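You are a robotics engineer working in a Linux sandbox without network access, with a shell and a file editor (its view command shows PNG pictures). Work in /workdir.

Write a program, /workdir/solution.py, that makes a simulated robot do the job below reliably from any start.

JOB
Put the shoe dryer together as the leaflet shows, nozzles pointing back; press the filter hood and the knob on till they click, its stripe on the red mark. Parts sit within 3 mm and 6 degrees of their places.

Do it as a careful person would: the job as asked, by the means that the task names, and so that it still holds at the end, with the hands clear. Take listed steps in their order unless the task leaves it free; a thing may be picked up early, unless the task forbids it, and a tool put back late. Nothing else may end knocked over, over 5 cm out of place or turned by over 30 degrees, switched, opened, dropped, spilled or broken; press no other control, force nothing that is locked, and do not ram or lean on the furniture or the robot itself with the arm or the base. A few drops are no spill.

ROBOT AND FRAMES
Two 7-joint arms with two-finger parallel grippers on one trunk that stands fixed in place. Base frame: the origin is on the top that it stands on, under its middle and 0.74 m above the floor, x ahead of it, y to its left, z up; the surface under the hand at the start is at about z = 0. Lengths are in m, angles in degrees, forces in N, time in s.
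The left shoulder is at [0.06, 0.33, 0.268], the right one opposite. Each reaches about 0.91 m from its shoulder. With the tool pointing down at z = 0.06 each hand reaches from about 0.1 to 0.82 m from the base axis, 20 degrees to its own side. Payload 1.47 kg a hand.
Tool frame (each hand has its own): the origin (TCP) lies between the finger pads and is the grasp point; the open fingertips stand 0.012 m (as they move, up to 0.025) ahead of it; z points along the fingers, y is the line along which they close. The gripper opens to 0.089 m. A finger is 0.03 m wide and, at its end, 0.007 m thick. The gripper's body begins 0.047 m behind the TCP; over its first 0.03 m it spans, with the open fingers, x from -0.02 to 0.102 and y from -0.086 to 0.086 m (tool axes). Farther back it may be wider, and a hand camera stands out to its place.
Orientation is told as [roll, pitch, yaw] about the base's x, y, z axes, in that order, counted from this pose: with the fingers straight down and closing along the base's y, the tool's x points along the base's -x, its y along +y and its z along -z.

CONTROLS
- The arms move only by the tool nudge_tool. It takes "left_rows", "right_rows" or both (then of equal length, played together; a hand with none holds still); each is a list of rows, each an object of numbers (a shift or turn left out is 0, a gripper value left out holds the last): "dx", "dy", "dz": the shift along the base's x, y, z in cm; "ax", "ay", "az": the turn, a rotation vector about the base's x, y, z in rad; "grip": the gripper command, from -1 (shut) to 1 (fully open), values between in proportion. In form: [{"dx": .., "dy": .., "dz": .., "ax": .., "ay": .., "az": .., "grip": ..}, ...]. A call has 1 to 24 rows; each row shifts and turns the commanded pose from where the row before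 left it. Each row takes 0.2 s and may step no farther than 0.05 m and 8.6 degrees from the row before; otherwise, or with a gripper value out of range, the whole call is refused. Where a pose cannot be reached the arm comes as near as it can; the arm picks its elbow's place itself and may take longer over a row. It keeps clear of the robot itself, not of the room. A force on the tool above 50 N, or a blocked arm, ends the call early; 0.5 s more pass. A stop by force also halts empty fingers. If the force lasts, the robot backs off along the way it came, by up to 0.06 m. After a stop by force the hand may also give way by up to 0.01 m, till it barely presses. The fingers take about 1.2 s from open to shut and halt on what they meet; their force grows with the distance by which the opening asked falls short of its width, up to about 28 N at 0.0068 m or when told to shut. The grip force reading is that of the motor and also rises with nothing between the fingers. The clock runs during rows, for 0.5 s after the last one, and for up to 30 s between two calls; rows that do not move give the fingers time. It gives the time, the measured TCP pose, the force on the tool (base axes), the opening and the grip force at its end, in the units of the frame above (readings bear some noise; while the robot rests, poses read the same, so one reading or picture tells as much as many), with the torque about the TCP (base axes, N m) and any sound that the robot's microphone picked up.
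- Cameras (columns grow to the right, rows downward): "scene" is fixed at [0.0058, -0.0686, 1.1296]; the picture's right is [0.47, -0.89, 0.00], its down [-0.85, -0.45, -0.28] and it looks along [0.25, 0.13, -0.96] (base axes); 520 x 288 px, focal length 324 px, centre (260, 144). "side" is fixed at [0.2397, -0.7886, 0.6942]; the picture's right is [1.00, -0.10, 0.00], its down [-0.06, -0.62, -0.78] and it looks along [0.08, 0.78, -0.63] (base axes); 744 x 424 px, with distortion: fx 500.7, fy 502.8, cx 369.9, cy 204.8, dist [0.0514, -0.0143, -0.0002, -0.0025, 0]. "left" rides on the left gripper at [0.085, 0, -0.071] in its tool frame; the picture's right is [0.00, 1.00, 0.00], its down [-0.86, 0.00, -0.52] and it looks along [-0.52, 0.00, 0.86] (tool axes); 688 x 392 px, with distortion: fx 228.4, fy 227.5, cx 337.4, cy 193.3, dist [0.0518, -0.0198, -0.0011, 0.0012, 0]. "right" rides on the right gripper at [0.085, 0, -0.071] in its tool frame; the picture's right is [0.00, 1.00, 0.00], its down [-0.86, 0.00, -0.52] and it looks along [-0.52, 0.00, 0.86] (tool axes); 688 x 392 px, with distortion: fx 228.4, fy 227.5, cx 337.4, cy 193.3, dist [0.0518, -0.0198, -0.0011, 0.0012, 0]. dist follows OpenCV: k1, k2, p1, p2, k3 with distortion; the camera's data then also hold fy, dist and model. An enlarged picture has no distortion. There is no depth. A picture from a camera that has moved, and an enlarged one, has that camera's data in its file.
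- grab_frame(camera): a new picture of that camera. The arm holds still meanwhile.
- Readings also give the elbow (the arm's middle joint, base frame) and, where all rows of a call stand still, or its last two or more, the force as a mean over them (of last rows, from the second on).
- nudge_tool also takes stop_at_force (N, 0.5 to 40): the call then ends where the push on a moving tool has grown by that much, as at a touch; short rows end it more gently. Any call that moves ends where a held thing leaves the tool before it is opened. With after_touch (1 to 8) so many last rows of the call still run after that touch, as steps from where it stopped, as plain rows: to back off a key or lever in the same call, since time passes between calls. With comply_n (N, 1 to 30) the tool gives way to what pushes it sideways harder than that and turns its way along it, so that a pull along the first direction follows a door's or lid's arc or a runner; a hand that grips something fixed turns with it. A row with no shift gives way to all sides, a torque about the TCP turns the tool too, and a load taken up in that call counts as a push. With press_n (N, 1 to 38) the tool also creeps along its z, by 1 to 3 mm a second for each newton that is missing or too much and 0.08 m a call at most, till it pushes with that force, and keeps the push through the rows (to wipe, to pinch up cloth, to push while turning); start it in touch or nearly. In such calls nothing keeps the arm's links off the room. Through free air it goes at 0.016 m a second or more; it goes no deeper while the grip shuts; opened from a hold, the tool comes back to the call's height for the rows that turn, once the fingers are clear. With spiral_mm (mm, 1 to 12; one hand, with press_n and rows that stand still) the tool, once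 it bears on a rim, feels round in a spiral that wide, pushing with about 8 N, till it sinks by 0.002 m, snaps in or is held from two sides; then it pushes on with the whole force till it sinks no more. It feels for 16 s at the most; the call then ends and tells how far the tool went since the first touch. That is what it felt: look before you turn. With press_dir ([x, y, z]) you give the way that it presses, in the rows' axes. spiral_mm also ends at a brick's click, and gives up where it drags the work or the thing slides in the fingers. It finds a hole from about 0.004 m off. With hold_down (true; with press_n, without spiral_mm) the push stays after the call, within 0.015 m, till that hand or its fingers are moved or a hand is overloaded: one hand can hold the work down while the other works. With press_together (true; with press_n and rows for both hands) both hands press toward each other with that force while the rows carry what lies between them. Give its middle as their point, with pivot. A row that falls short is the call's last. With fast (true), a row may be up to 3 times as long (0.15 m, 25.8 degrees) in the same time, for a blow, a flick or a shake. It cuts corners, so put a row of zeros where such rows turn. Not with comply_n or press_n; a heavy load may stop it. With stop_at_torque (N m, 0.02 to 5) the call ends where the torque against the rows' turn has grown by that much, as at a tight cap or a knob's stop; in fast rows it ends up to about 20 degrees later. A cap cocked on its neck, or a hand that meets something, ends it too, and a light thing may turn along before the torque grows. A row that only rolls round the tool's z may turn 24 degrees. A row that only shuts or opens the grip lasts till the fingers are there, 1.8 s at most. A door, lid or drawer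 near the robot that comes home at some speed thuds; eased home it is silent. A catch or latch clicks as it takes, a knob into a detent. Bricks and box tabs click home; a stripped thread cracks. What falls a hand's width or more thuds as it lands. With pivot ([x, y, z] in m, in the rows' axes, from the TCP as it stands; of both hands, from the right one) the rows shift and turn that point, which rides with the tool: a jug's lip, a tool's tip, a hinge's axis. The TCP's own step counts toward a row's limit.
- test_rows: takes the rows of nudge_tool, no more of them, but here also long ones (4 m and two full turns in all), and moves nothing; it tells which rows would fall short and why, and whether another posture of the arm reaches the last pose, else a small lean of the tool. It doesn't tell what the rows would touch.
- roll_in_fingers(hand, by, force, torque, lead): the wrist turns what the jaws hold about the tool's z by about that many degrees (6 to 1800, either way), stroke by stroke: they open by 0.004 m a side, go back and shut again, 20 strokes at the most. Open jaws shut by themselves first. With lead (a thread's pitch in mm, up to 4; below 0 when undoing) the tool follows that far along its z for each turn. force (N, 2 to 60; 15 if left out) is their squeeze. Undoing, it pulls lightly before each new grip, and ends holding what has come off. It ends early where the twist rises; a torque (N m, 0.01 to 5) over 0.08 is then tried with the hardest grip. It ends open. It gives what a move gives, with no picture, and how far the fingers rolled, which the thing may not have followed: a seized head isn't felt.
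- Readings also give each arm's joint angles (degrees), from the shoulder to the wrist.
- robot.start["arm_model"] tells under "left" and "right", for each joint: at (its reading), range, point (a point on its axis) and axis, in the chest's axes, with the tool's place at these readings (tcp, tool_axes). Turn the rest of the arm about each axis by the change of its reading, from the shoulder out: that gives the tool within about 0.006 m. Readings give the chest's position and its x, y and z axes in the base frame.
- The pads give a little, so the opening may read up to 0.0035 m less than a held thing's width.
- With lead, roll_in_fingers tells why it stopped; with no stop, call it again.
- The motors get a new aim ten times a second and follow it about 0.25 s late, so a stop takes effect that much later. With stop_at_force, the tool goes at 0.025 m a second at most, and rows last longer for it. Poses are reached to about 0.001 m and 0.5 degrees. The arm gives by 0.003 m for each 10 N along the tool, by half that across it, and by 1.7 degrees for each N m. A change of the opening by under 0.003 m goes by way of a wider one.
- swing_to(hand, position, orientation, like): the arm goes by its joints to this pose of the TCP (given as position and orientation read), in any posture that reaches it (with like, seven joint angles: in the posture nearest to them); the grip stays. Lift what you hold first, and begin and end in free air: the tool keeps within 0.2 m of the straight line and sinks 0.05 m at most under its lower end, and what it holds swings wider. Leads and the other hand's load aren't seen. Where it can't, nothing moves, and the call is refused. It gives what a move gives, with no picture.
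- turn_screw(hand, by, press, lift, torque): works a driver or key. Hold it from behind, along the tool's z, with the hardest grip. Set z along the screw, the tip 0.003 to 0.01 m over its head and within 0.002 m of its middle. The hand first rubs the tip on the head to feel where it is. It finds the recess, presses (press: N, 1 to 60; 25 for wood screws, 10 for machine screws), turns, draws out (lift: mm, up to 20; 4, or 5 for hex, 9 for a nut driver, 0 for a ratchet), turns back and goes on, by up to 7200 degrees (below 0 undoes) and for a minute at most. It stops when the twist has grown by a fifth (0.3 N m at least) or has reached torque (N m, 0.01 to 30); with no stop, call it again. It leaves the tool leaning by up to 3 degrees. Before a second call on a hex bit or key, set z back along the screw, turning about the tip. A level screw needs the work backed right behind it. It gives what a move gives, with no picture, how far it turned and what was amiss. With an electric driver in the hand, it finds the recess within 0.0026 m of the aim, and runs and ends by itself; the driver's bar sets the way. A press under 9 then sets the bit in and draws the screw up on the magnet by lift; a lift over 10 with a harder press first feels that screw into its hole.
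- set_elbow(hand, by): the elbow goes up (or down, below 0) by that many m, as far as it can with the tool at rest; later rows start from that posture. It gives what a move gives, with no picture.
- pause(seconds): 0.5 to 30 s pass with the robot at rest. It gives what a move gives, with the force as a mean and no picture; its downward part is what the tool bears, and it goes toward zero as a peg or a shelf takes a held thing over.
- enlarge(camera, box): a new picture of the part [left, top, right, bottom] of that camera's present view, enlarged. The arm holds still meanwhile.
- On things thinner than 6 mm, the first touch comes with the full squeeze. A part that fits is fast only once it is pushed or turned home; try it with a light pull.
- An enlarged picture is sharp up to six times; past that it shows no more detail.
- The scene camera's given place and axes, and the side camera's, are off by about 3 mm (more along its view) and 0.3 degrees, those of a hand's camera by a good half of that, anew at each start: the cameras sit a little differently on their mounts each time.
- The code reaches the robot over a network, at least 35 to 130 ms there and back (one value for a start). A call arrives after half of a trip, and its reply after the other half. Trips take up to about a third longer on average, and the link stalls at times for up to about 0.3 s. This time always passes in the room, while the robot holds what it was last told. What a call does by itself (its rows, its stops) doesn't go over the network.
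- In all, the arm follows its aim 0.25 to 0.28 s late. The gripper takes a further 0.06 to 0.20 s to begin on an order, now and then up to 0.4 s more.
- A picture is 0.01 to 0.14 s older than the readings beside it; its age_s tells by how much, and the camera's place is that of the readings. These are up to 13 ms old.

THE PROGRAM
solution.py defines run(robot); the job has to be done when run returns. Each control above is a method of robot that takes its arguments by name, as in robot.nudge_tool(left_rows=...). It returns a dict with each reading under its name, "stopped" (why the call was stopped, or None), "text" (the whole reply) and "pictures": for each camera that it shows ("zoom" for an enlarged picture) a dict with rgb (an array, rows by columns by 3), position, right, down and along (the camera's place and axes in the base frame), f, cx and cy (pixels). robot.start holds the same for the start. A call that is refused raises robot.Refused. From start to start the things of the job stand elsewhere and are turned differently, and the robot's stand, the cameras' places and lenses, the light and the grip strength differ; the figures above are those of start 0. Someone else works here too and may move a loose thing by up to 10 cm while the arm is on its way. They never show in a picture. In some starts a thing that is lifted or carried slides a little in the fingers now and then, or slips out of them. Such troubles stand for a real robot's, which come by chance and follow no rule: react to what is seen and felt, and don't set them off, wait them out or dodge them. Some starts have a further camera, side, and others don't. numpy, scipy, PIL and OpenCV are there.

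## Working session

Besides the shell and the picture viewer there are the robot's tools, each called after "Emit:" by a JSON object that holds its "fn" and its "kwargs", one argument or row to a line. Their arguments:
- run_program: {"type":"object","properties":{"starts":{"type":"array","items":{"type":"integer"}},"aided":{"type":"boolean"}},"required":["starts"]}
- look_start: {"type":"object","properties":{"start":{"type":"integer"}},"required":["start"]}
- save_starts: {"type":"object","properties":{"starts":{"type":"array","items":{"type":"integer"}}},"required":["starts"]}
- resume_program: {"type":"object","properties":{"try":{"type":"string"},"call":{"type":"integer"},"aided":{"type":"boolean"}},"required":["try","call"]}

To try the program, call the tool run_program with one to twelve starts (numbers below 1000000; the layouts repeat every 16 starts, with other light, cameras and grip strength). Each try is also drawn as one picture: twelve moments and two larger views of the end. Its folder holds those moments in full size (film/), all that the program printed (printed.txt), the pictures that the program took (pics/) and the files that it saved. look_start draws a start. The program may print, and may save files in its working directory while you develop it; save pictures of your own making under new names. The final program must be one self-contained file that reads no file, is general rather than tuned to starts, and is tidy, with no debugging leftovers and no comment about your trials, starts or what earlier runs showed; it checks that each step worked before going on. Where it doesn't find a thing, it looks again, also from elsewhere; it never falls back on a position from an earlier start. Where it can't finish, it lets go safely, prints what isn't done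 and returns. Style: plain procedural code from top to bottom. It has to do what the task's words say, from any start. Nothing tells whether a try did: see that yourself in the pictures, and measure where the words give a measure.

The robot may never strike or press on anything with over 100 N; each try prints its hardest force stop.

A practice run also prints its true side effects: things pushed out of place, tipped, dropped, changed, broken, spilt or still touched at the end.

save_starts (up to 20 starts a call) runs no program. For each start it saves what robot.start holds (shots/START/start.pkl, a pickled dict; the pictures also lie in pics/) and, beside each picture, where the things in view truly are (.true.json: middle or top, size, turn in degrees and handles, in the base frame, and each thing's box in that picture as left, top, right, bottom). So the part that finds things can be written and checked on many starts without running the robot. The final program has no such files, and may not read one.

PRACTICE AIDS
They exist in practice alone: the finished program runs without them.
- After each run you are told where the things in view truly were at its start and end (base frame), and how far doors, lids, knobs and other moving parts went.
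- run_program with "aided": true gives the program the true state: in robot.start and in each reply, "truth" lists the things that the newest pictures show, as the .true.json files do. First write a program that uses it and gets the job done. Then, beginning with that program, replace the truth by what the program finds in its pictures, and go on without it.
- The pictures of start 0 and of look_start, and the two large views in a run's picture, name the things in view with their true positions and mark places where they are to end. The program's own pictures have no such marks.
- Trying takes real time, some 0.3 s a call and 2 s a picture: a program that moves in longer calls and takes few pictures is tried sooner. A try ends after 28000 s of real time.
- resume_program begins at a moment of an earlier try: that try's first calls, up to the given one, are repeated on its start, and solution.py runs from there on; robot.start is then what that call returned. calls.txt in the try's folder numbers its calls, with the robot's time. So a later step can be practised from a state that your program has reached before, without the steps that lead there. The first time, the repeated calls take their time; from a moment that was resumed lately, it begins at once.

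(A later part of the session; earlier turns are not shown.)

View /workdir/runs/039_start97/film.png

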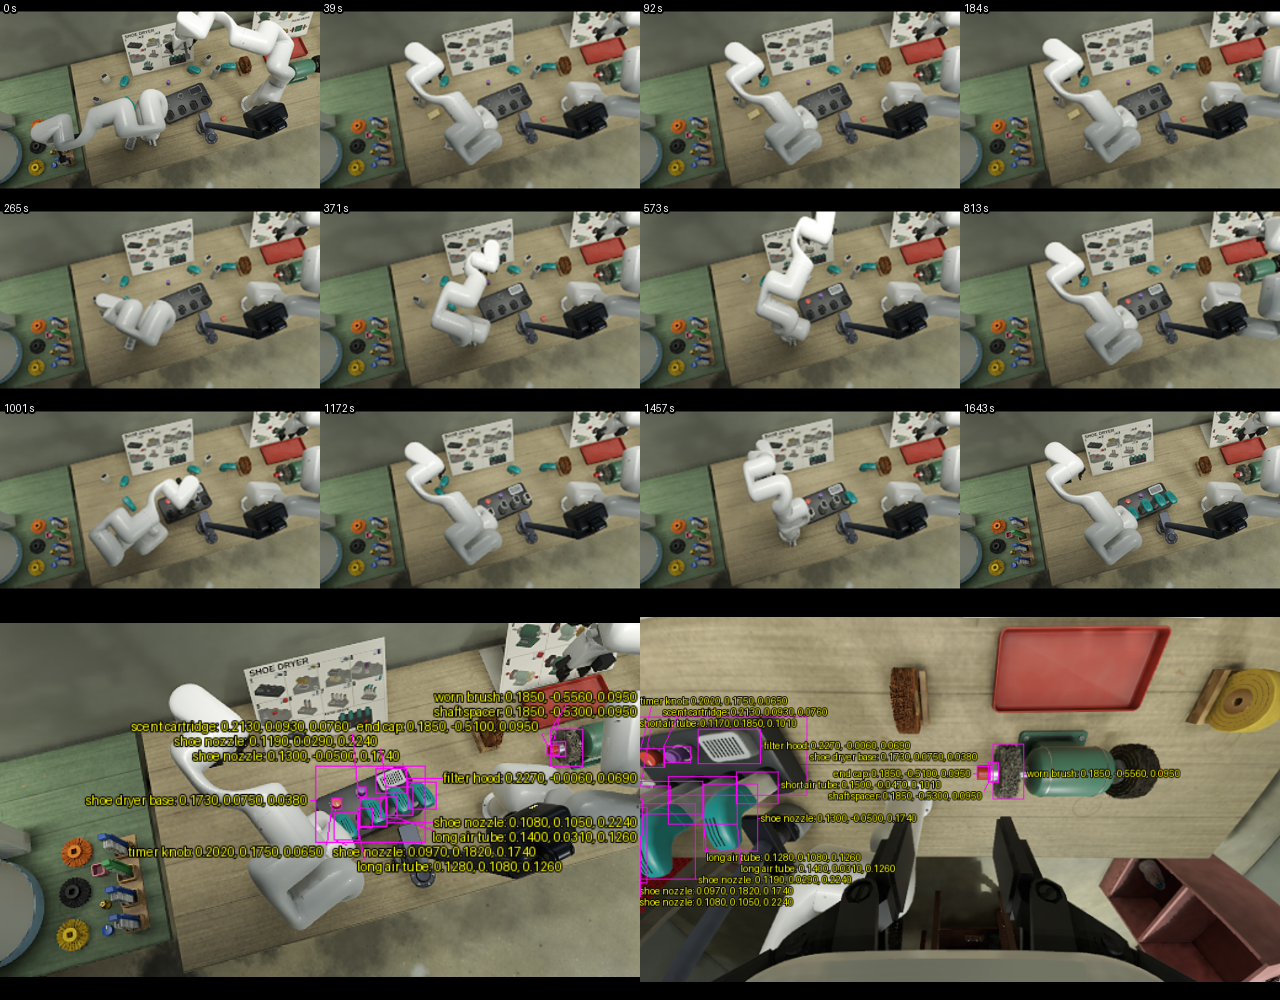

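Emit:
{"fn": "run_program", "kwargs": {
  "starts": [104,105,106,107,108,109,110,111]
}}

```text
start 104: the program ran to its end; ended at 998 s after 558 calls; force stops 0; side effects: none; picture: runs/040_start104/film.png
truly, at the start (base frame, m): shoe dryer base middle [0.358, 0.001, 0.038], turned -92.0 degrees; short air tube middle [0.488, 0.066, 0.045], turned 59.0 degrees; shoe nozzle middle [0.437, 0.361, 0.043], turned 82.0 degrees; long air tube middle [0.498, 0.246, 0.07], turned 128.0 degrees; shoe nozzle middle [0.294, 0.318, 0.043], turned 119.0 degrees; long air tube middle [0.083, -0.038, 0.07], turned -176.0 degrees; shoe nozzle middle [0.172, -0.003, 0.043], turned -101.0 degrees; short air tube middle [0.226, -0.24, 0.045], turned 89.0 degrees; shoe nozzle middle [0.32, -0.268, 0.043], turned 22.0 degrees; air filter middle [0.167, 0.184, 0.01], turned -3.0 degrees; scent cartridge middle [0.224, -0.065, 0.02], turned 8.0 degrees; filter hood middle [0.209, 0.427, 0.013], turned -131.0 degrees; timer knob middle [0.499, -0.151, 0.009], turned -25.0 degrees; leaflet middle [0.642, 0.009, 0.133], turned -91.0 degrees
truly, at the end (base frame, m): shoe dryer base middle [0.357, 0.001, 0.038], turned -92.0 degrees; short air tube middle [0.401, 0.117, 0.101], turned -92.0 degrees; shoe nozzle middle [0.419, 0.038, 0.224], turned -92.0 degrees; long air tube middle [0.396, -0.039, 0.126], turned 89.0 degrees; shoe nozzle middle [0.415, -0.118, 0.174], turned -92.0 degrees; long air tube middle [0.399, 0.039, 0.126], turned 89.0 degrees; shoe nozzle middle [0.421, 0.116, 0.174], turned -92.0 degrees; short air tube middle [0.394, -0.117, 0.101], turned -91.0 degrees; shoe nozzle middle [0.417, -0.039, 0.224], turned -90.0 degrees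; air filter middle [0.318, 0.09, 0.066], turned -92.0 degrees; scent cartridge middle [0.315, -0.01, 0.076], turned -115.0 degrees; filter hood middle [0.318, 0.09, 0.069], turned -92.0 degrees; timer knob middle [0.313, -0.093, 0.065], turned -91.0 degrees; new brush middle [0.41, -0.515, 0.063], turned 0.0 degrees; end cap middle [0.285, -0.66, 0.095], turned 90.0 degrees; shaft spacer middle [0.285, -0.68, 0.095], turned 90.0 degrees

start 105: the program ran to its end; ended at 803 s after 476 calls; force stops 0; side effects: none; picture: runs/040_start105/film.png
truly, at the start (base frame, m): shoe dryer base middle [0.35, 0.045, 0.038], turned -90.0 degrees; short air tube middle [0.48, 0.292, 0.045], turned -12.0 degrees; shoe nozzle middle [0.379, 0.394, 0.043], turned 123.0 degrees; long air tube middle [0.487, 0.182, 0.07], turned 9.0 degrees; shoe nozzle middle [0.165, 0.205, 0.043], turned 99.0 degrees; long air tube middle [0.322, -0.163, 0.07], turned -133.0 degrees; shoe nozzle middle [0.177, 0.117, 0.043], turned -89.0 degrees; short air tube middle [0.341, -0.39, 0.045], turned 103.0 degrees; shoe nozzle middle [0.513, -0.295, 0.043], turned -179.0 degrees; air filter middle [0.342, 0.278, 0.01], turned -68.0 degrees; scent cartridge middle [0.391, -0.225, 0.02], turned 94.0 degrees; filter hood middle [0.263, 0.257, 0.013], turned -92.0 degrees; timer knob middle [0.194, -0.209, 0.009], turned 155.0 degrees; leaflet middle [0.639, 0.072, 0.133], turned -89.0 degrees
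truly, at the end (base frame, m): shoe dryer base middle [0.35, 0.045, 0.038], turned -90.0 degrees; short air tube middle [0.389, 0.162, 0.101], turned 90.0 degrees; shoe nozzle middle [0.411, 0.006, 0.224], turned -90.0 degrees; long air tube middle [0.39, 0.084, 0.126], turned -90.0 degrees; shoe nozzle middle [0.41, 0.162, 0.174], turned -90.0 degrees; long air tube middle [0.39, 0.006, 0.126], turned 90.0 degrees; shoe nozzle middle [0.41, -0.073, 0.174], turned -90.0 degrees; short air tube middle [0.389, -0.073, 0.101], turned -90.0 degrees; shoe nozzle middle [0.41, 0.084, 0.224], turned -90.0 degrees; air filter middle [0.307, 0.133, 0.066], turned -90.0 degrees; scent cartridge middle [0.308, 0.033, 0.076], turned 97.0 degrees; filter hood middle [0.308, 0.133, 0.069], turned 90.0 degrees; timer knob middle [0.308, -0.05, 0.065], turned -90.0 degrees; end cap middle [0.285, -0.61, 0.095], turned 90.0 degrees; shaft spacer middle [0.285, -0.63, 0.095], turned 90.0 degrees; new brush middle [0.41, -0.465, 0.063], turned 0.0 degrees

start 106: the program ran to its end; ended at 950 s after 563 calls; force stops 0; side effects: none; picture: runs/040_start106/film.png
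truly, at the start (base frame, m): shoe dryer base middle [0.335, -0.006, 0.038], turned -79.0 degrees; short air tube middle [0.176, 0.405, 0.045], turned -133.0 degrees; shoe nozzle middle [0.158, 0.207, 0.043], turned -88.0 degrees; long air tube middle [0.489, 0.108, 0.07], turned 22.0 degrees; shoe nozzle middle [0.291, 0.268, 0.043], turned -98.0 degrees; long air tube middle [0.524, -0.246, 0.07], turned -65.0 degrees; shoe nozzle middle [0.097, -0.201, 0.043], turned 158.0 degrees; short air tube middle [0.426, -0.228, 0.045], turned 87.0 degrees; shoe nozzle middle [0.311, -0.321, 0.043], turned -118.0 degrees; air filter middle [0.136, -0.073, 0.01], turned -73.0 degrees; scent cartridge middle [0.138, 0.017, 0.02], turned -158.0 degrees; filter hood middle [0.544, 0.346, 0.013], turned -98.0 degrees; timer knob middle [0.465, -0.377, 0.009], turned 82.0 degrees; shaft spacer middle [0.285, -0.68, 0.095], turned 90.0 degrees; end cap middle [0.285, -0.66, 0.095], turned 90.0 degrees; worn brush middle [0.285, -0.706, 0.095], turned -90.0 degrees
truly, at the end (base frame, m): shoe dryer base middle [0.335, -0.006, 0.038], turned -79.0 degrees; short air tube middle [0.352, 0.116, 0.101], turned -79.0 degrees; shoe nozzle middle [0.373, 0.121, 0.174], turned -79.0 degrees; long air tube middle [0.367, 0.039, 0.126], turned -80.0 degrees; shoe nozzle middle [0.387, 0.043, 0.224], turned -79.0 degrees; long air tube middle [0.381, -0.037, 0.126], turned 99.0 degrees; shoe nozzle middle [0.416, -0.111, 0.174], turned -80.0 degrees; short air tube middle [0.396, -0.114, 0.101], turned 100.0 degrees; shoe nozzle middle [0.401, -0.034, 0.224], turned -81.0 degrees; air filter middle [0.278, 0.073, 0.066], turned 101.0 degrees; scent cartridge middle [0.296, -0.026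, 0.076], turned 79.0 degrees; filter hood middle [0.277, 0.072, 0.069], turned 101.0 degrees; timer knob middle [0.311, -0.107, 0.065], turned -80.0 degrees; new brush middle [0.41, -0.515, 0.063], turned 0.0 degrees; end cap middle [0.285, -0.66, 0.095], turned 90.0 degrees; shaft spacer middle [0.285, -0.68, 0.095], turned 90.0 degrees
Trouble: the nozzle is not where it was seen

start 107: the program ran to its end; ended at 1002 s after 584 calls; force stops 0; side effects: none; picture: runs/040_start107/film.png
truly, at the start (base frame, m): shoe dryer base middle [0.226, 0.06, 0.038], turned 134.0 degrees; short air tube middle [0.446, 0.177, 0.045], turned 103.0 degrees; shoe nozzle middle [0.134, 0.497, 0.043], turned 23.0 degrees; long air tube middle [0.45, 0.085, 0.07], turned -170.0 degrees; shoe nozzle middle [0.318, 0.338, 0.043], turned 9.0 degrees; long air tube middle [0.282, -0.188, 0.07], turned 155.0 degrees; shoe nozzle middle [0.446, -0.008, 0.043], turned -177.0 degrees; short air tube middle [0.566, -0.155, 0.045], turned 14.0 degrees; shoe nozzle middle [0.385, -0.239, 0.043], turned 23.0 degrees; air filter middle [0.209, 0.353, 0.01], turned -60.0 degrees; scent cartridge middle [0.203, -0.187, 0.02], turned -121.0 degrees; filter hood middle [0.528, 0.453, 0.013], turned -6.0 degrees; timer knob middle [0.307, -0.313, 0.009], turned 138.0 degrees; leaflet middle [0.629, 0.11, 0.133], turned -88.0 degrees; new brush middle [0.41, -0.415, 0.063], turned 0.0 degrees; wheel cradle middle [0.41, -0.415, 0.013], turned -90.0 degrees
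truly, at the end (base frame, m): shoe dryer base middle [0.226, 0.06, 0.038], turned 134.0 degrees; short air tube middle [0.278, -0.052, 0.101], turned -47.0 degrees; shoe nozzle middle [0.264, -0.066, 0.174], turned 133.0 degrees; long air tube middle [0.224, 0.005, 0.126], turned -45.0 degrees; shoe nozzle middle [0.155, 0.046, 0.224], turned 134.0 degrees; long air tube middle [0.17, 0.061, 0.126], turned 134.0 degrees; shoe nozzle middle [0.101, 0.104, 0.174], turned 133.0 degrees; short air tube middle [0.116, 0.118, 0.101], turned 133.0 degrees; shoe nozzle middle [0.21, -0.01, 0.224], turned 135.0 degrees; air filter middle [0.317, 0.025, 0.066], turned -46.0 degrees; scent cartridge middle [0.249, 0.098, 0.076], turned 126.0 degrees; filter hood middle [0.317, 0.026, 0.069], turned 134.0 degrees; timer knob middle [0.191, 0.158, 0.065], turned 134.0 degrees; end cap middle [0.285, -0.56, 0.095], turned 90.0 degrees; shaft spacer middle [0.285, -0.58, 0.095], turned 90.0 degrees; worn brush middle [0.285, -0.606, 0.095], turned -90.0 degrees
Trouble: the nozzle is not where it was seen

start 108: the program ran to its end; ended at 834 s after 489 calls; force stops 0; side effects: none; picture: runs/040_start108/film.png
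truly, at the start (base frame, m): shoe dryer base middle [0.343, 0.108, 0.038], turned -15.0 degrees; short air tube middle [0.463, 0.504, 0.045], turned -28.0 degrees; shoe nozzle middle [0.349, 0.329, 0.043], turned -8.0 degrees; long air tube middle [0.261, 0.397, 0.07], turned 3.0 degrees; shoe nozzle middle [0.205, 0.309, 0.043], turned -91.0 degrees; long air tube middle [0.477, -0.202, 0.07], turned 18.0 degrees; shoe nozzle middle [0.367, -0.125, 0.043], turned -16.0 degrees; short air tube middle [0.174, -0.178, 0.045], turned -108.0 degrees; shoe nozzle middle [0.316, -0.283, 0.043], turned 168.0 degrees; air filter middle [0.455, 0.309, 0.01], turned -27.0 degrees; scent cartridge middle [0.109, 0.049, 0.02], turned 5.0 degrees; filter hood middle [0.092, 0.505, 0.013], turned 67.0 degrees; timer knob middle [0.576, -0.137, 0.009], turned 2.0 degrees; lint filter middle [0.266, 0.785, 0.096], turned -90.0 degrees; wall brush middle [0.336, 0.785, 0.096], turned -90.0 degrees; wall brush middle [0.186, 0.785, 0.096], turned -90.0 degrees
truly, at the end (base frame, m): shoe dryer base middle [0.343, 0.108, 0.038], turned -15.0 degrees; short air tube middle [0.241, 0.178, 0.101], turned 165.0 degrees; shoe nozzle middle [0.472, 0.135, 0.174], turned -15.0 degrees; long air tube middle [0.392, 0.136, 0.126], turned -16.0 degrees; shoe nozzle middle [0.247, 0.198, 0.174], turned -15.0 degrees; long air tube middle [0.316, 0.157, 0.126], turned 165.0 degrees; shoe nozzle middle [0.397, 0.156, 0.224], turned -15.0 degrees; short air tube middle [0.467, 0.115, 0.101], turned 165.0 degrees; shoe nozzle middle [0.322, 0.177, 0.224], turned -15.0 degrees; air filter middle [0.247, 0.091, 0.066], turned -15.0 degrees; scent cartridge middle [0.343, 0.065, 0.076],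 turned 129.0 degrees; filter hood middle [0.247, 0.091, 0.069], turned -16.0 degrees; timer knob middle [0.424, 0.042, 0.065], turned -15.0 degrees; end cap middle [0.285, -0.56, 0.095], turned 90.0 degrees; shaft spacer middle [0.285, -0.58, 0.095], turned 90.0 degrees; worn brush middle [0.285, -0.606, 0.095], turned -90.0 degrees

start 109: the program ran to its end; ended at 813 s after 488 calls; force stops 0; side effects: none; picture: runs/040_start109/film.png
truly, at the start (base frame, m): shoe dryer base middle [0.279, -0.035, 0.038], turned -177.0 degrees; short air tube middle [0.534, 0.314, 0.045], turned -10.0 degrees; shoe nozzle middle [0.385, 0.259, 0.043], turned 179.0 degrees; long air tube middle [0.263, 0.417, 0.07], turned 58.0 degrees; shoe nozzle middle [0.136, 0.126, 0.043], turned 136.0 degrees; long air tube middle [0.176, -0.286, 0.07], turned -36.0 degrees; shoe nozzle middle [0.355, -0.224, 0.043], turned 94.0 degrees; short air tube middle [0.466, -0.279, 0.045], turned 127.0 degrees; shoe nozzle middle [0.283, -0.345, 0.043], turned 30.0 degrees; air filter middle [0.271, 0.204, 0.01], turned -102.0 degrees; scent cartridge middle [0.354, -0.387, 0.02], turned 88.0 degrees; filter hood middle [0.379, 0.417, 0.013], turned -5.0 degrees; timer knob middle [0.125, -0.205, 0.009], turned -100.0 degrees; leaflet middle [0.625, -0.115, 0.133], turned -86.0 degrees
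truly, at the end (base frame, m): shoe dryer base middle [0.279, -0.035, 0.038], turned -177.0 degrees; short air tube middle [0.398, -0.068, 0.101], turned 3.0 degrees; shoe nozzle middle [0.244, -0.097, 0.224], turned -177.0 degrees; long air tube middle [0.32, -0.072, 0.126], turned -176.0 degrees; shoe nozzle middle [0.399, -0.089, 0.174], turned -177.0 degrees; long air tube middle [0.242, -0.077, 0.126], turned 3.0 degrees; shoe nozzle middle [0.322, -0.093, 0.224], turned -177.0 degrees; short air tube middle [0.165, -0.081, 0.101], turned -176.0 degrees; shoe nozzle middle [0.166, -0.101, 0.174], turned -176.0 degrees; air filter middle [0.365, 0.012, 0.066], turned 3.0 degrees; scent cartridge middle [0.265, 0.006, 0.076], turned -118.0 degrees; filter hood middle [0.365, 0.012, 0.069], turned -177.0 degrees; timer knob middle [0.182, 0.002, 0.065], turned -177.0 degrees; new brush middle [0.41, -0.515, 0.063], turned 0.0 degrees; end cap middle [0.285, -0.66, 0.095], turned 90.0 degrees; shaft spacer middle [0.285, -0.68, 0.095], turned 90.0 degrees

start 110: the program ran to its end; ended at 1870 s after 1007 calls; force stops 0; side effects: none; picture: runs/040_start110/film.png
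truly, at the start (base frame, m): shoe dryer base middle [0.35, -0.105, 0.038], turned -90.0 degrees; short air tube middle [0.491, 0.089, 0.045], turned 128.0 degrees; shoe nozzle middle [0.342, 0.33, 0.043], turned 3.0 degrees; long air tube middle [0.472, 0.268, 0.07], turned -158.0 degrees; shoe nozzle middle [0.4, 0.176, 0.043], turned 102.0 degrees; long air tube middle [0.218, -0.164, 0.07], turned 32.0 degrees; shoe nozzle middle [0.416, -0.351, 0.043], turned -48.0 degrees; short air tube middle [0.254, -0.436, 0.045], turned 158.0 degrees; shoe nozzle middle [0.577, -0.491, 0.043], turned -157.0 degrees; air filter middle [0.18, 0.023, 0.01], turned 166.0 degrees; scent cartridge middle [0.504, -0.436, 0.02], turned 49.0 degrees; filter hood middle [0.108, 0.185, 0.013], turned 153.0 degrees; timer knob middle [0.143, -0.241, 0.009], turned -14.0 degrees; new brush middle [0.41, -0.615, 0.063], turned 0.0 degrees; leaflet middle [0.642, -0.078, 0.133], turned -91.0 degrees; wheel cradle middle [0.41, -0.615, 0.013], turned -90.0 degrees
truly, at the end (base frame, m): shoe dryer base middle [0.35, -0.105, 0.038], turned -90.0 degrees; short air tube middle [0.39, 0.012, 0.101], turned 90.0 degrees; shoe nozzle middle [0.41, -0.067, 0.224], turned -90.0 degrees; long air tube middle [0.39, -0.066, 0.126], turned 90.0 degrees; shoe nozzle middle [0.41, 0.011, 0.174], turned -90.0 degrees; long air tube middle [0.39, -0.144, 0.126], turned -90.0 degrees; shoe nozzle middle [0.41, -0.144, 0.224], turned -89.0 degrees; short air tube middle [0.39, -0.222, 0.101], turned 90.0 degrees; shoe nozzle middle [0.41, -0.222, 0.174], turned -90.0 degrees; air filter middle [0.307, -0.017, 0.066], turned -90.0 degrees; scent cartridge middle [0.308, -0.117, 0.076], turned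 -13.0 degrees; filter hood middle [0.308, -0.017, 0.069], turned 90.0 degrees; timer knob middle [0.308, -0.2, 0.065], turned -91.0 degrees; lint filter middle [0.266, 0.585, 0.096], turned -90.0 degrees; wall brush middle [0.336, 0.585, 0.096], turned -90.0 degrees; wall brush middle [0.186, 0.585, 0.096], turned -90.0 degrees
Trouble: the knob is not where it was seen
Trouble: the knob slipped from the fingers
Trouble: the nozzle slipped from the fingers
Trouble: the nozzle slipped from the fingers

start 111: the program ran to its end; ended at 1239 s after 686 calls; force stops 0; side effects: none; picture: runs/040_start111/film.png
truly, at the start (base frame, m): shoe dryer base middle [0.35, 0.095, 0.038], turned -90.0 degrees; short air tube middle [0.415, 0.374, 0.045], turned 166.0 degrees; shoe nozzle middle [0.482, 0.234, 0.043], turned -15.0 degrees; long air tube middle [0.486, 0.055, 0.07], turned 74.0 degrees; shoe nozzle middle [0.152, 0.17, 0.043], turned 77.0 degrees; long air tube middle [0.542, -0.166, 0.07], turned 30.0 degrees; shoe nozzle middle [0.152, 0.018, 0.043], turned -66.0 degrees; short air tube middle [0.456, -0.164, 0.045], turned -53.0 degrees; shoe nozzle middle [0.312, -0.181, 0.043], turned 4.0 degrees; air filter middle [0.244, 0.357, 0.01], turned 41.0 degrees; scent cartridge middle [0.405, -0.227, 0.02], turned -137.0 degrees; filter hood middle [0.207, 0.571, 0.013], turned 156.0 degrees; timer knob middle [0.374, -0.287, 0.009], turned 11.0 degrees; leaflet middle [0.638, 0.118, 0.133], turned -88.0 degrees; new brush middle [0.41, -0.415, 0.063], turned 0.0 degrees; wheel cradle middle [0.41, -0.415, 0.013], turned -90.0 degrees
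truly, at the end (base frame, m): shoe dryer base middle [0.35, 0.095, 0.038], turned -90.0 degrees; short air tube middle [0.39, 0.212, 0.101], turned -90.0 degrees; shoe nozzle middle [0.411, 0.134, 0.224], turned -90.0 degrees; long air tube middle [0.39, 0.056, 0.126], turned 90.0 degrees; shoe nozzle middle [0.41, -0.022, 0.174], turned -90.0 degrees; long air tube middle [0.39, 0.134, 0.126], turned 89.0 degrees; shoe nozzle middle [0.41, 0.212, 0.174], turned -90.0 degrees; short air tube middle [0.39, -0.022, 0.101], turned -90.0 degrees; shoe nozzle middle [0.411, 0.056, 0.224], turned -90.0 degrees; air filter middle [0.308, 0.182, 0.066], turned -90.0 degrees; scent cartridge middle [0.308, 0.083, 0.076], turned -38.0 degrees; filter hood middle [0.308, 0.183, 0.069], turned -90.0 degrees; timer knob middle [0.308, 0.0, 0.065], turned -90.0 degrees; end cap middle [0.285, -0.56, 0.095], turned 90.0 degrees; shaft spacer middle [0.285, -0.58, 0.095], turned 90.0 degrees; worn brush middle [0.285, -0.606, 0.095], turned -90.0 degrees
Trouble: the nozzle slipped from the fingers
```

```bash
cd /workdir; md5sum solution.py final_039.py runs/039_start96/solution.py runs/040_start111/solution.py; for d in runs/039_* runs/040_*; do echo "$d: $(tr '\n' '|' < $d/printed.txt)"; done; ls runs/040_start110 runs/040_start110/film; grep -n "^TRAY\|^SOCKETS\|^DECK\|^WELL\|^DIAL\|TRAY,.*=" solution.py; grep -n "open(\|import \|pickle\|truth" solution.py; for d in runs/039_* runs/040_*; do grep -c -i "thud" $d/calls.txt; done | tr '\n' ' '
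```

```text
072b3a410a370712d61411ce9b4a0cd6  solution.py
072b3a410a370712d61411ce9b4a0cd6  final_039.py
072b3a410a370712d61411ce9b4a0cd6  runs/039_start96/solution.py
072b3a410a370712d61411ce9b4a0cd6  runs/040_start111/solution.py
runs/039_start100: Trouble: the nozzle is not where it was seen|
runs/039_start101: 
runs/039_start102: Trouble: the nozzle slipped from the fingers|
runs/039_start103: Trouble: the nozzle is not where it was seen|
runs/039_start96: 
runs/039_start97: Trouble: the long tube slipped from the fingers|Trouble: the long tube slipped from the fingers|Trouble: the nozzle is not where it was seen|
runs/039_start98: 
runs/039_start99: Trouble: the filter is not where it was seen|
runs/040_start104: 
runs/040_start105: 
runs/040_start106: Trouble: the nozzle is not where it was seen|
runs/040_start107: Trouble: the nozzle is not where it was seen|
runs/040_start108: 
runs/040_start109: 
runs/040_start110: Trouble: the knob is not where it was seen|Trouble: the knob slipped from the fingers|Trouble: the nozzle slipped from the fingers|Trouble: the nozzle slipped from the fingers|
runs/040_start111: Trouble: the nozzle slipped from the fingers|
runs/040_start110:
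calls.txt
film
film.png
pics
printed.txt
solution.py

runs/040_start110/film:
00_0s.png
01_49s.png
02_85s.png
03_190s.png
04_263s.png
05_414s.png
06_608s.png
07_917s.png
08_1099s.png
09_1362s.png
10_1592s.png
11_1870s.png
148:DECK = 56
149:TRAY, WELL, DIAL = (-88, -42), (12, -42), (95, -42)
150:SOCKETS = [(-117, 40), (-39, 40), (39, 40), (117, 40)]
7:import re
8:from itertools import product
9:from types import SimpleNamespace
11:import cv2
12:import numpy as np
13:from numpy.linalg import inv, norm
14:from scipy.spatial import ConvexHull
15:from scipy.spatial.transform import Rotation
0 0 0 0 0 0 0 0 0 0 0 0 0 0 0 0 
```

View /workdir/runs/040_start110/film.png

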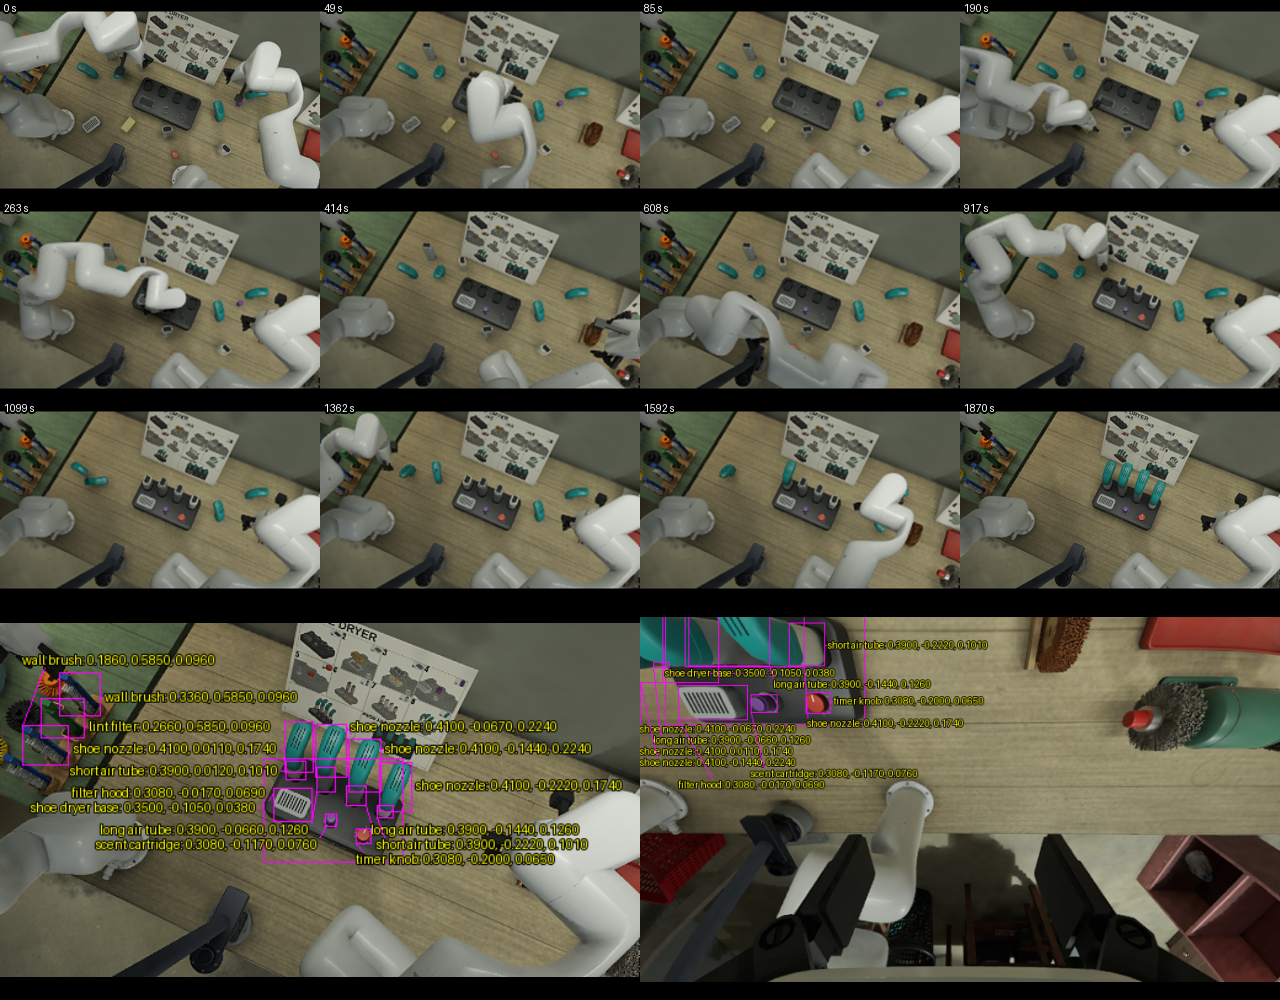

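```bash
cd /workdir/dev; cat > measure.py <<'P'
import numpy as np
# per start: base; then S short, L long, N nozzle, F filter, C cartridge, H hood, K knob as x y z yaw (mm, degrees)
D="""96 270 39 135|S 159 94 101 135|N 256 -31 224 135|L 270 -17 126 135|N 200 24 224 135|L 214 38 126 136|N 311 -87 174 135|S 325 -72 101 -45|N 144 79 174 135|F 363 7 66 135|C 291 77 76 34|H 362 7 69 -45|K 233 136 65 136
97 173 75 98|S 150 -47 101 98|N 97 182 174 98|L 128 108 126 98|N 108 105 224 98|L 140 31 126 -82|N 130 -50 174 98|S 117 185 101 -82|N 119 29 224 97|F 227 -7 66 98|C 213 93 76 88|H 227 -6 69 98|K 202 175 65 98
98 350 -5 -90|S 390 112 101 -90|N 410 -44 224 -90|L 390 34 126 -89|N 410 112 174 -90|L 390 -44 126 -90|N 411 -122 174 -90|S 390 -122 101 90|N 410 34 224 -89|F 308 82 66 90|C 308 -17 76 59|H 308 83 69 90|K 308 -100 65 -89
99 375 22 -98|S 430 132 101 -98|N 440 52 224 -98|L 409 -22 126 82|N 450 129 174 -97|L 420 55 126 -98|N 429 -25 224 -98|S 398 -100 101 82|N 418 -103 174 -97|F 346 115 66 82|C 331 16 76 -61|H 345 115 69 -98|K 320 -67 65 -97
100 380 -10 -86|S 411 110 101 -86|N 432 111 174 -86|L 417 32 126 94|N 438 34 224 -85|L 422 -46 126 -86|N 443 -44 224 -86|S 429 -124 101 -86|N 449 -122 174 -86|F 332 75 66 -86|C 339 -24 76 94|H 332 75 69 -86|K 345 -107 65 -86
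101 338 -77 -91|S 380 39 101 89|N 400 -40 224 -92|L 377 -117 126 89|N 398 -117 224 -91|L 379 -39 126 88|N 395 -196 174 -91|S 375 -195 101 -91|N 401 39 174 -90|F 297 11 66 89|C 295 -89 76 175|H 298 12 69 88|K 294 -171 65 -92
102 405 -74 -93|S 451 41 101 87|N 468 -39 224 -93|L 447 -38 126 87|N 472 39 174 -93|L 443 -115 126 -92|N 460 -194 174 -93|S 440 -193 101 -93|N 464 -116 224 -92|F 368 16 66 -93|C 363 -84 76 -167|H 368 16 69 -93|K 359 -167 65 -93
103 340 32 173|S 218 8 101 173|N 293 -23 224 173|L 374 -12 126 -7|N 371 -33 224 173|L 296 -3 126 173|N 448 -43 174 172|S 450 -22 101 173|N 216 -13 174 173|F 433 63 66 -7|C 333 76 76 29|H 432 63 69 173|K 251 86 65 173
104 357 1 -92|S 401 117 101 -92|N 419 38 224 -92|L 396 -39 126 89|N 415 -118 174 -92|L 399 39 126 89|N 421 116 174 -92|S 394 -117 101 -91|N 417 -39 224 -90|F 318 90 66 -92|C 315 -10 76 -115|H 318 90 69 -92|K 313 -93 65 -91
105 350 45 -90|S 389 162 101 90|N 411 6 224 -90|L 390 84 126 -90|N 410 162 174 -90|L 390 6 126 90|N 410 -73 174 -90|S 389 -73 101 -90|N 410 84 224 -90|F 307 133 66 -90|C 308 33 76 97|H 308 133 69 90|K 308 -50 65 -90
106 335 -6 -79|S 352 116 101 -79|N 373 121 174 -79|L 367 39 126 -80|N 387 43 224 -79|L 381 -37 126 99|N 416 -111 174 -80|S 396 -114 101 100|N 401 -34 224 -81|F 278 73 66 101|C 296 -26 76 79|H 277 72 69 101|K 311 -107 65 -80
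107 226 60 134|S 278 -52 101 -47|N 264 -66 174 133|L 224 5 126 -45|N 155 46 224 134|L 170 61 126 134|N 101 104 174 133|S 116 118 101 133|N 210 -10 224 135|F 317 25 66 -46|C 249 98 76 126|H 317 26 69 134|K 191 158 65 134
108 343 108 -15|S 241 178 101 165|N 472 135 174 -15|L 392 136 126 -16|N 247 198 174 -15|L 316 157 126 165|N 397 156 224 -15|S 467 115 101 165|N 322 177 224 -15|F 247 91 66 -15|C 343 65 76 129|H 247 91 69 -16|K 424 42 65 -15
109 279 -35 -177|S 398 -68 101 3|N 244 -97 224 -177|L 320 -72 126 -176|N 399 -89 174 -177|L 242 -77 126 3|N 322 -93 224 -177|S 165 -81 101 -176|N 166 -101 174 -176|F 365 12 66 3|C 265 6 76 -118|H 365 12 69 -177|K 182 2 65 -177
110 350 -105 -90|S 390 12 101 90|N 410 -67 224 -90|L 390 -66 126 90|N 410 11 174 -90|L 390 -144 126 -90|N 410 -144 224 -89|S 390 -222 101 90|N 410 -222 174 -90|F 307 -17 66 -90|C 308 -117 76 -13|H 308 -17 69 90|K 308 -200 65 -91
111 350 95 -90|S 390 212 101 -90|N 411 134 224 -90|L 390 56 126 90|N 410 -22 174 -90|L 390 134 126 89|N 410 212 174 -90|S 390 -22 101 -90|N 411 56 224 -90|F 308 182 66 -90|C 308 83 76 -38|H 308 183 69 -90|K 308 0 65 -90"""
G={'S':[(-117,40,101),(117,40,101)],'L':[(-39,40,126),(39,40,126)],'N':[(-117,61,174),(117,61,174),(-39,61,224),(39,61,224)],'F':[(-88,-42,66)],'H':[(-88,-42,69)],'C':[(12,-42,76)],'K':[(95,-42,65)]}
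SYM={'S':180,'L':180,'F':180,'H':180,'N':360,'K':360}
for line in D.split('\n'):
    head,*parts=line.split('|'); n,bx,by,b=map(float,head.split()); c,s=np.cos(np.radians(b)),np.sin(np.radians(b))
    used=set(); dm=am=0
    for p in parts:
        k,*v=p.split(); x,y,z,a=map(float,v); q=np.array([c*(x-bx)+s*(y-by),-s*(x-bx)+c*(y-by),z])
        d=np.linalg.norm(np.array(G[k])-q,axis=1); used.add((k,d.argmin())); dm=max(dm,d.min())
        if k in SYM: am=max(am,abs((a-b+SYM[k]/2)%SYM[k]-SYM[k]/2))
    print(int(n),'places filled',len(used),'worst %.1f mm, %.0f deg'%(dm,am))
P
python measure.py; cd ..; md5sum solution.py; sed -n 1,6p solution.py; grep -n -i "start [0-9]\|trial\|debug\|#dev\|todo" solution.py
```

```text
96 places filled 12 worst 1.7 mm, 1 deg
97 places filled 12 worst 1.5 mm, 1 deg
98 places filled 12 worst 1.0 mm, 1 deg
99 places filled 12 worst 1.7 mm, 1 deg
100 places filled 12 worst 0.9 mm, 1 deg
101 places filled 12 worst 2.2 mm, 1 deg
102 places filled 12 worst 1.2 mm, 1 deg
103 places filled 12 worst 1.8 mm, 1 deg
104 places filled 12 worst 1.4 mm, 2 deg
105 places filled 12 worst 1.4 mm, 0 deg
106 places filled 12 worst 2.2 mm, 2 deg
107 places filled 12 worst 2.2 mm, 1 deg
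108 places filled 12 worst 1.7 mm, 1 deg
109 places filled 12 worst 1.2 mm, 1 deg
110 places filled 12 worst 1.4 mm, 1 deg
111 places filled 12 worst 1.0 mm, 1 deg
072b3a410a370712d61411ce9b4a0cd6  solution.py
"""Put the shoe dryer together.

The hand cameras survey the table, and the outline of each part is fitted to their pictures. Then, in the
leaflet's order, each part is looked at, picked up, measured in the fingers, set into its place and checked.
Lengths are in mm, angles in degrees, and poses are 4 x 4 matrices in the base frame.
"""
```

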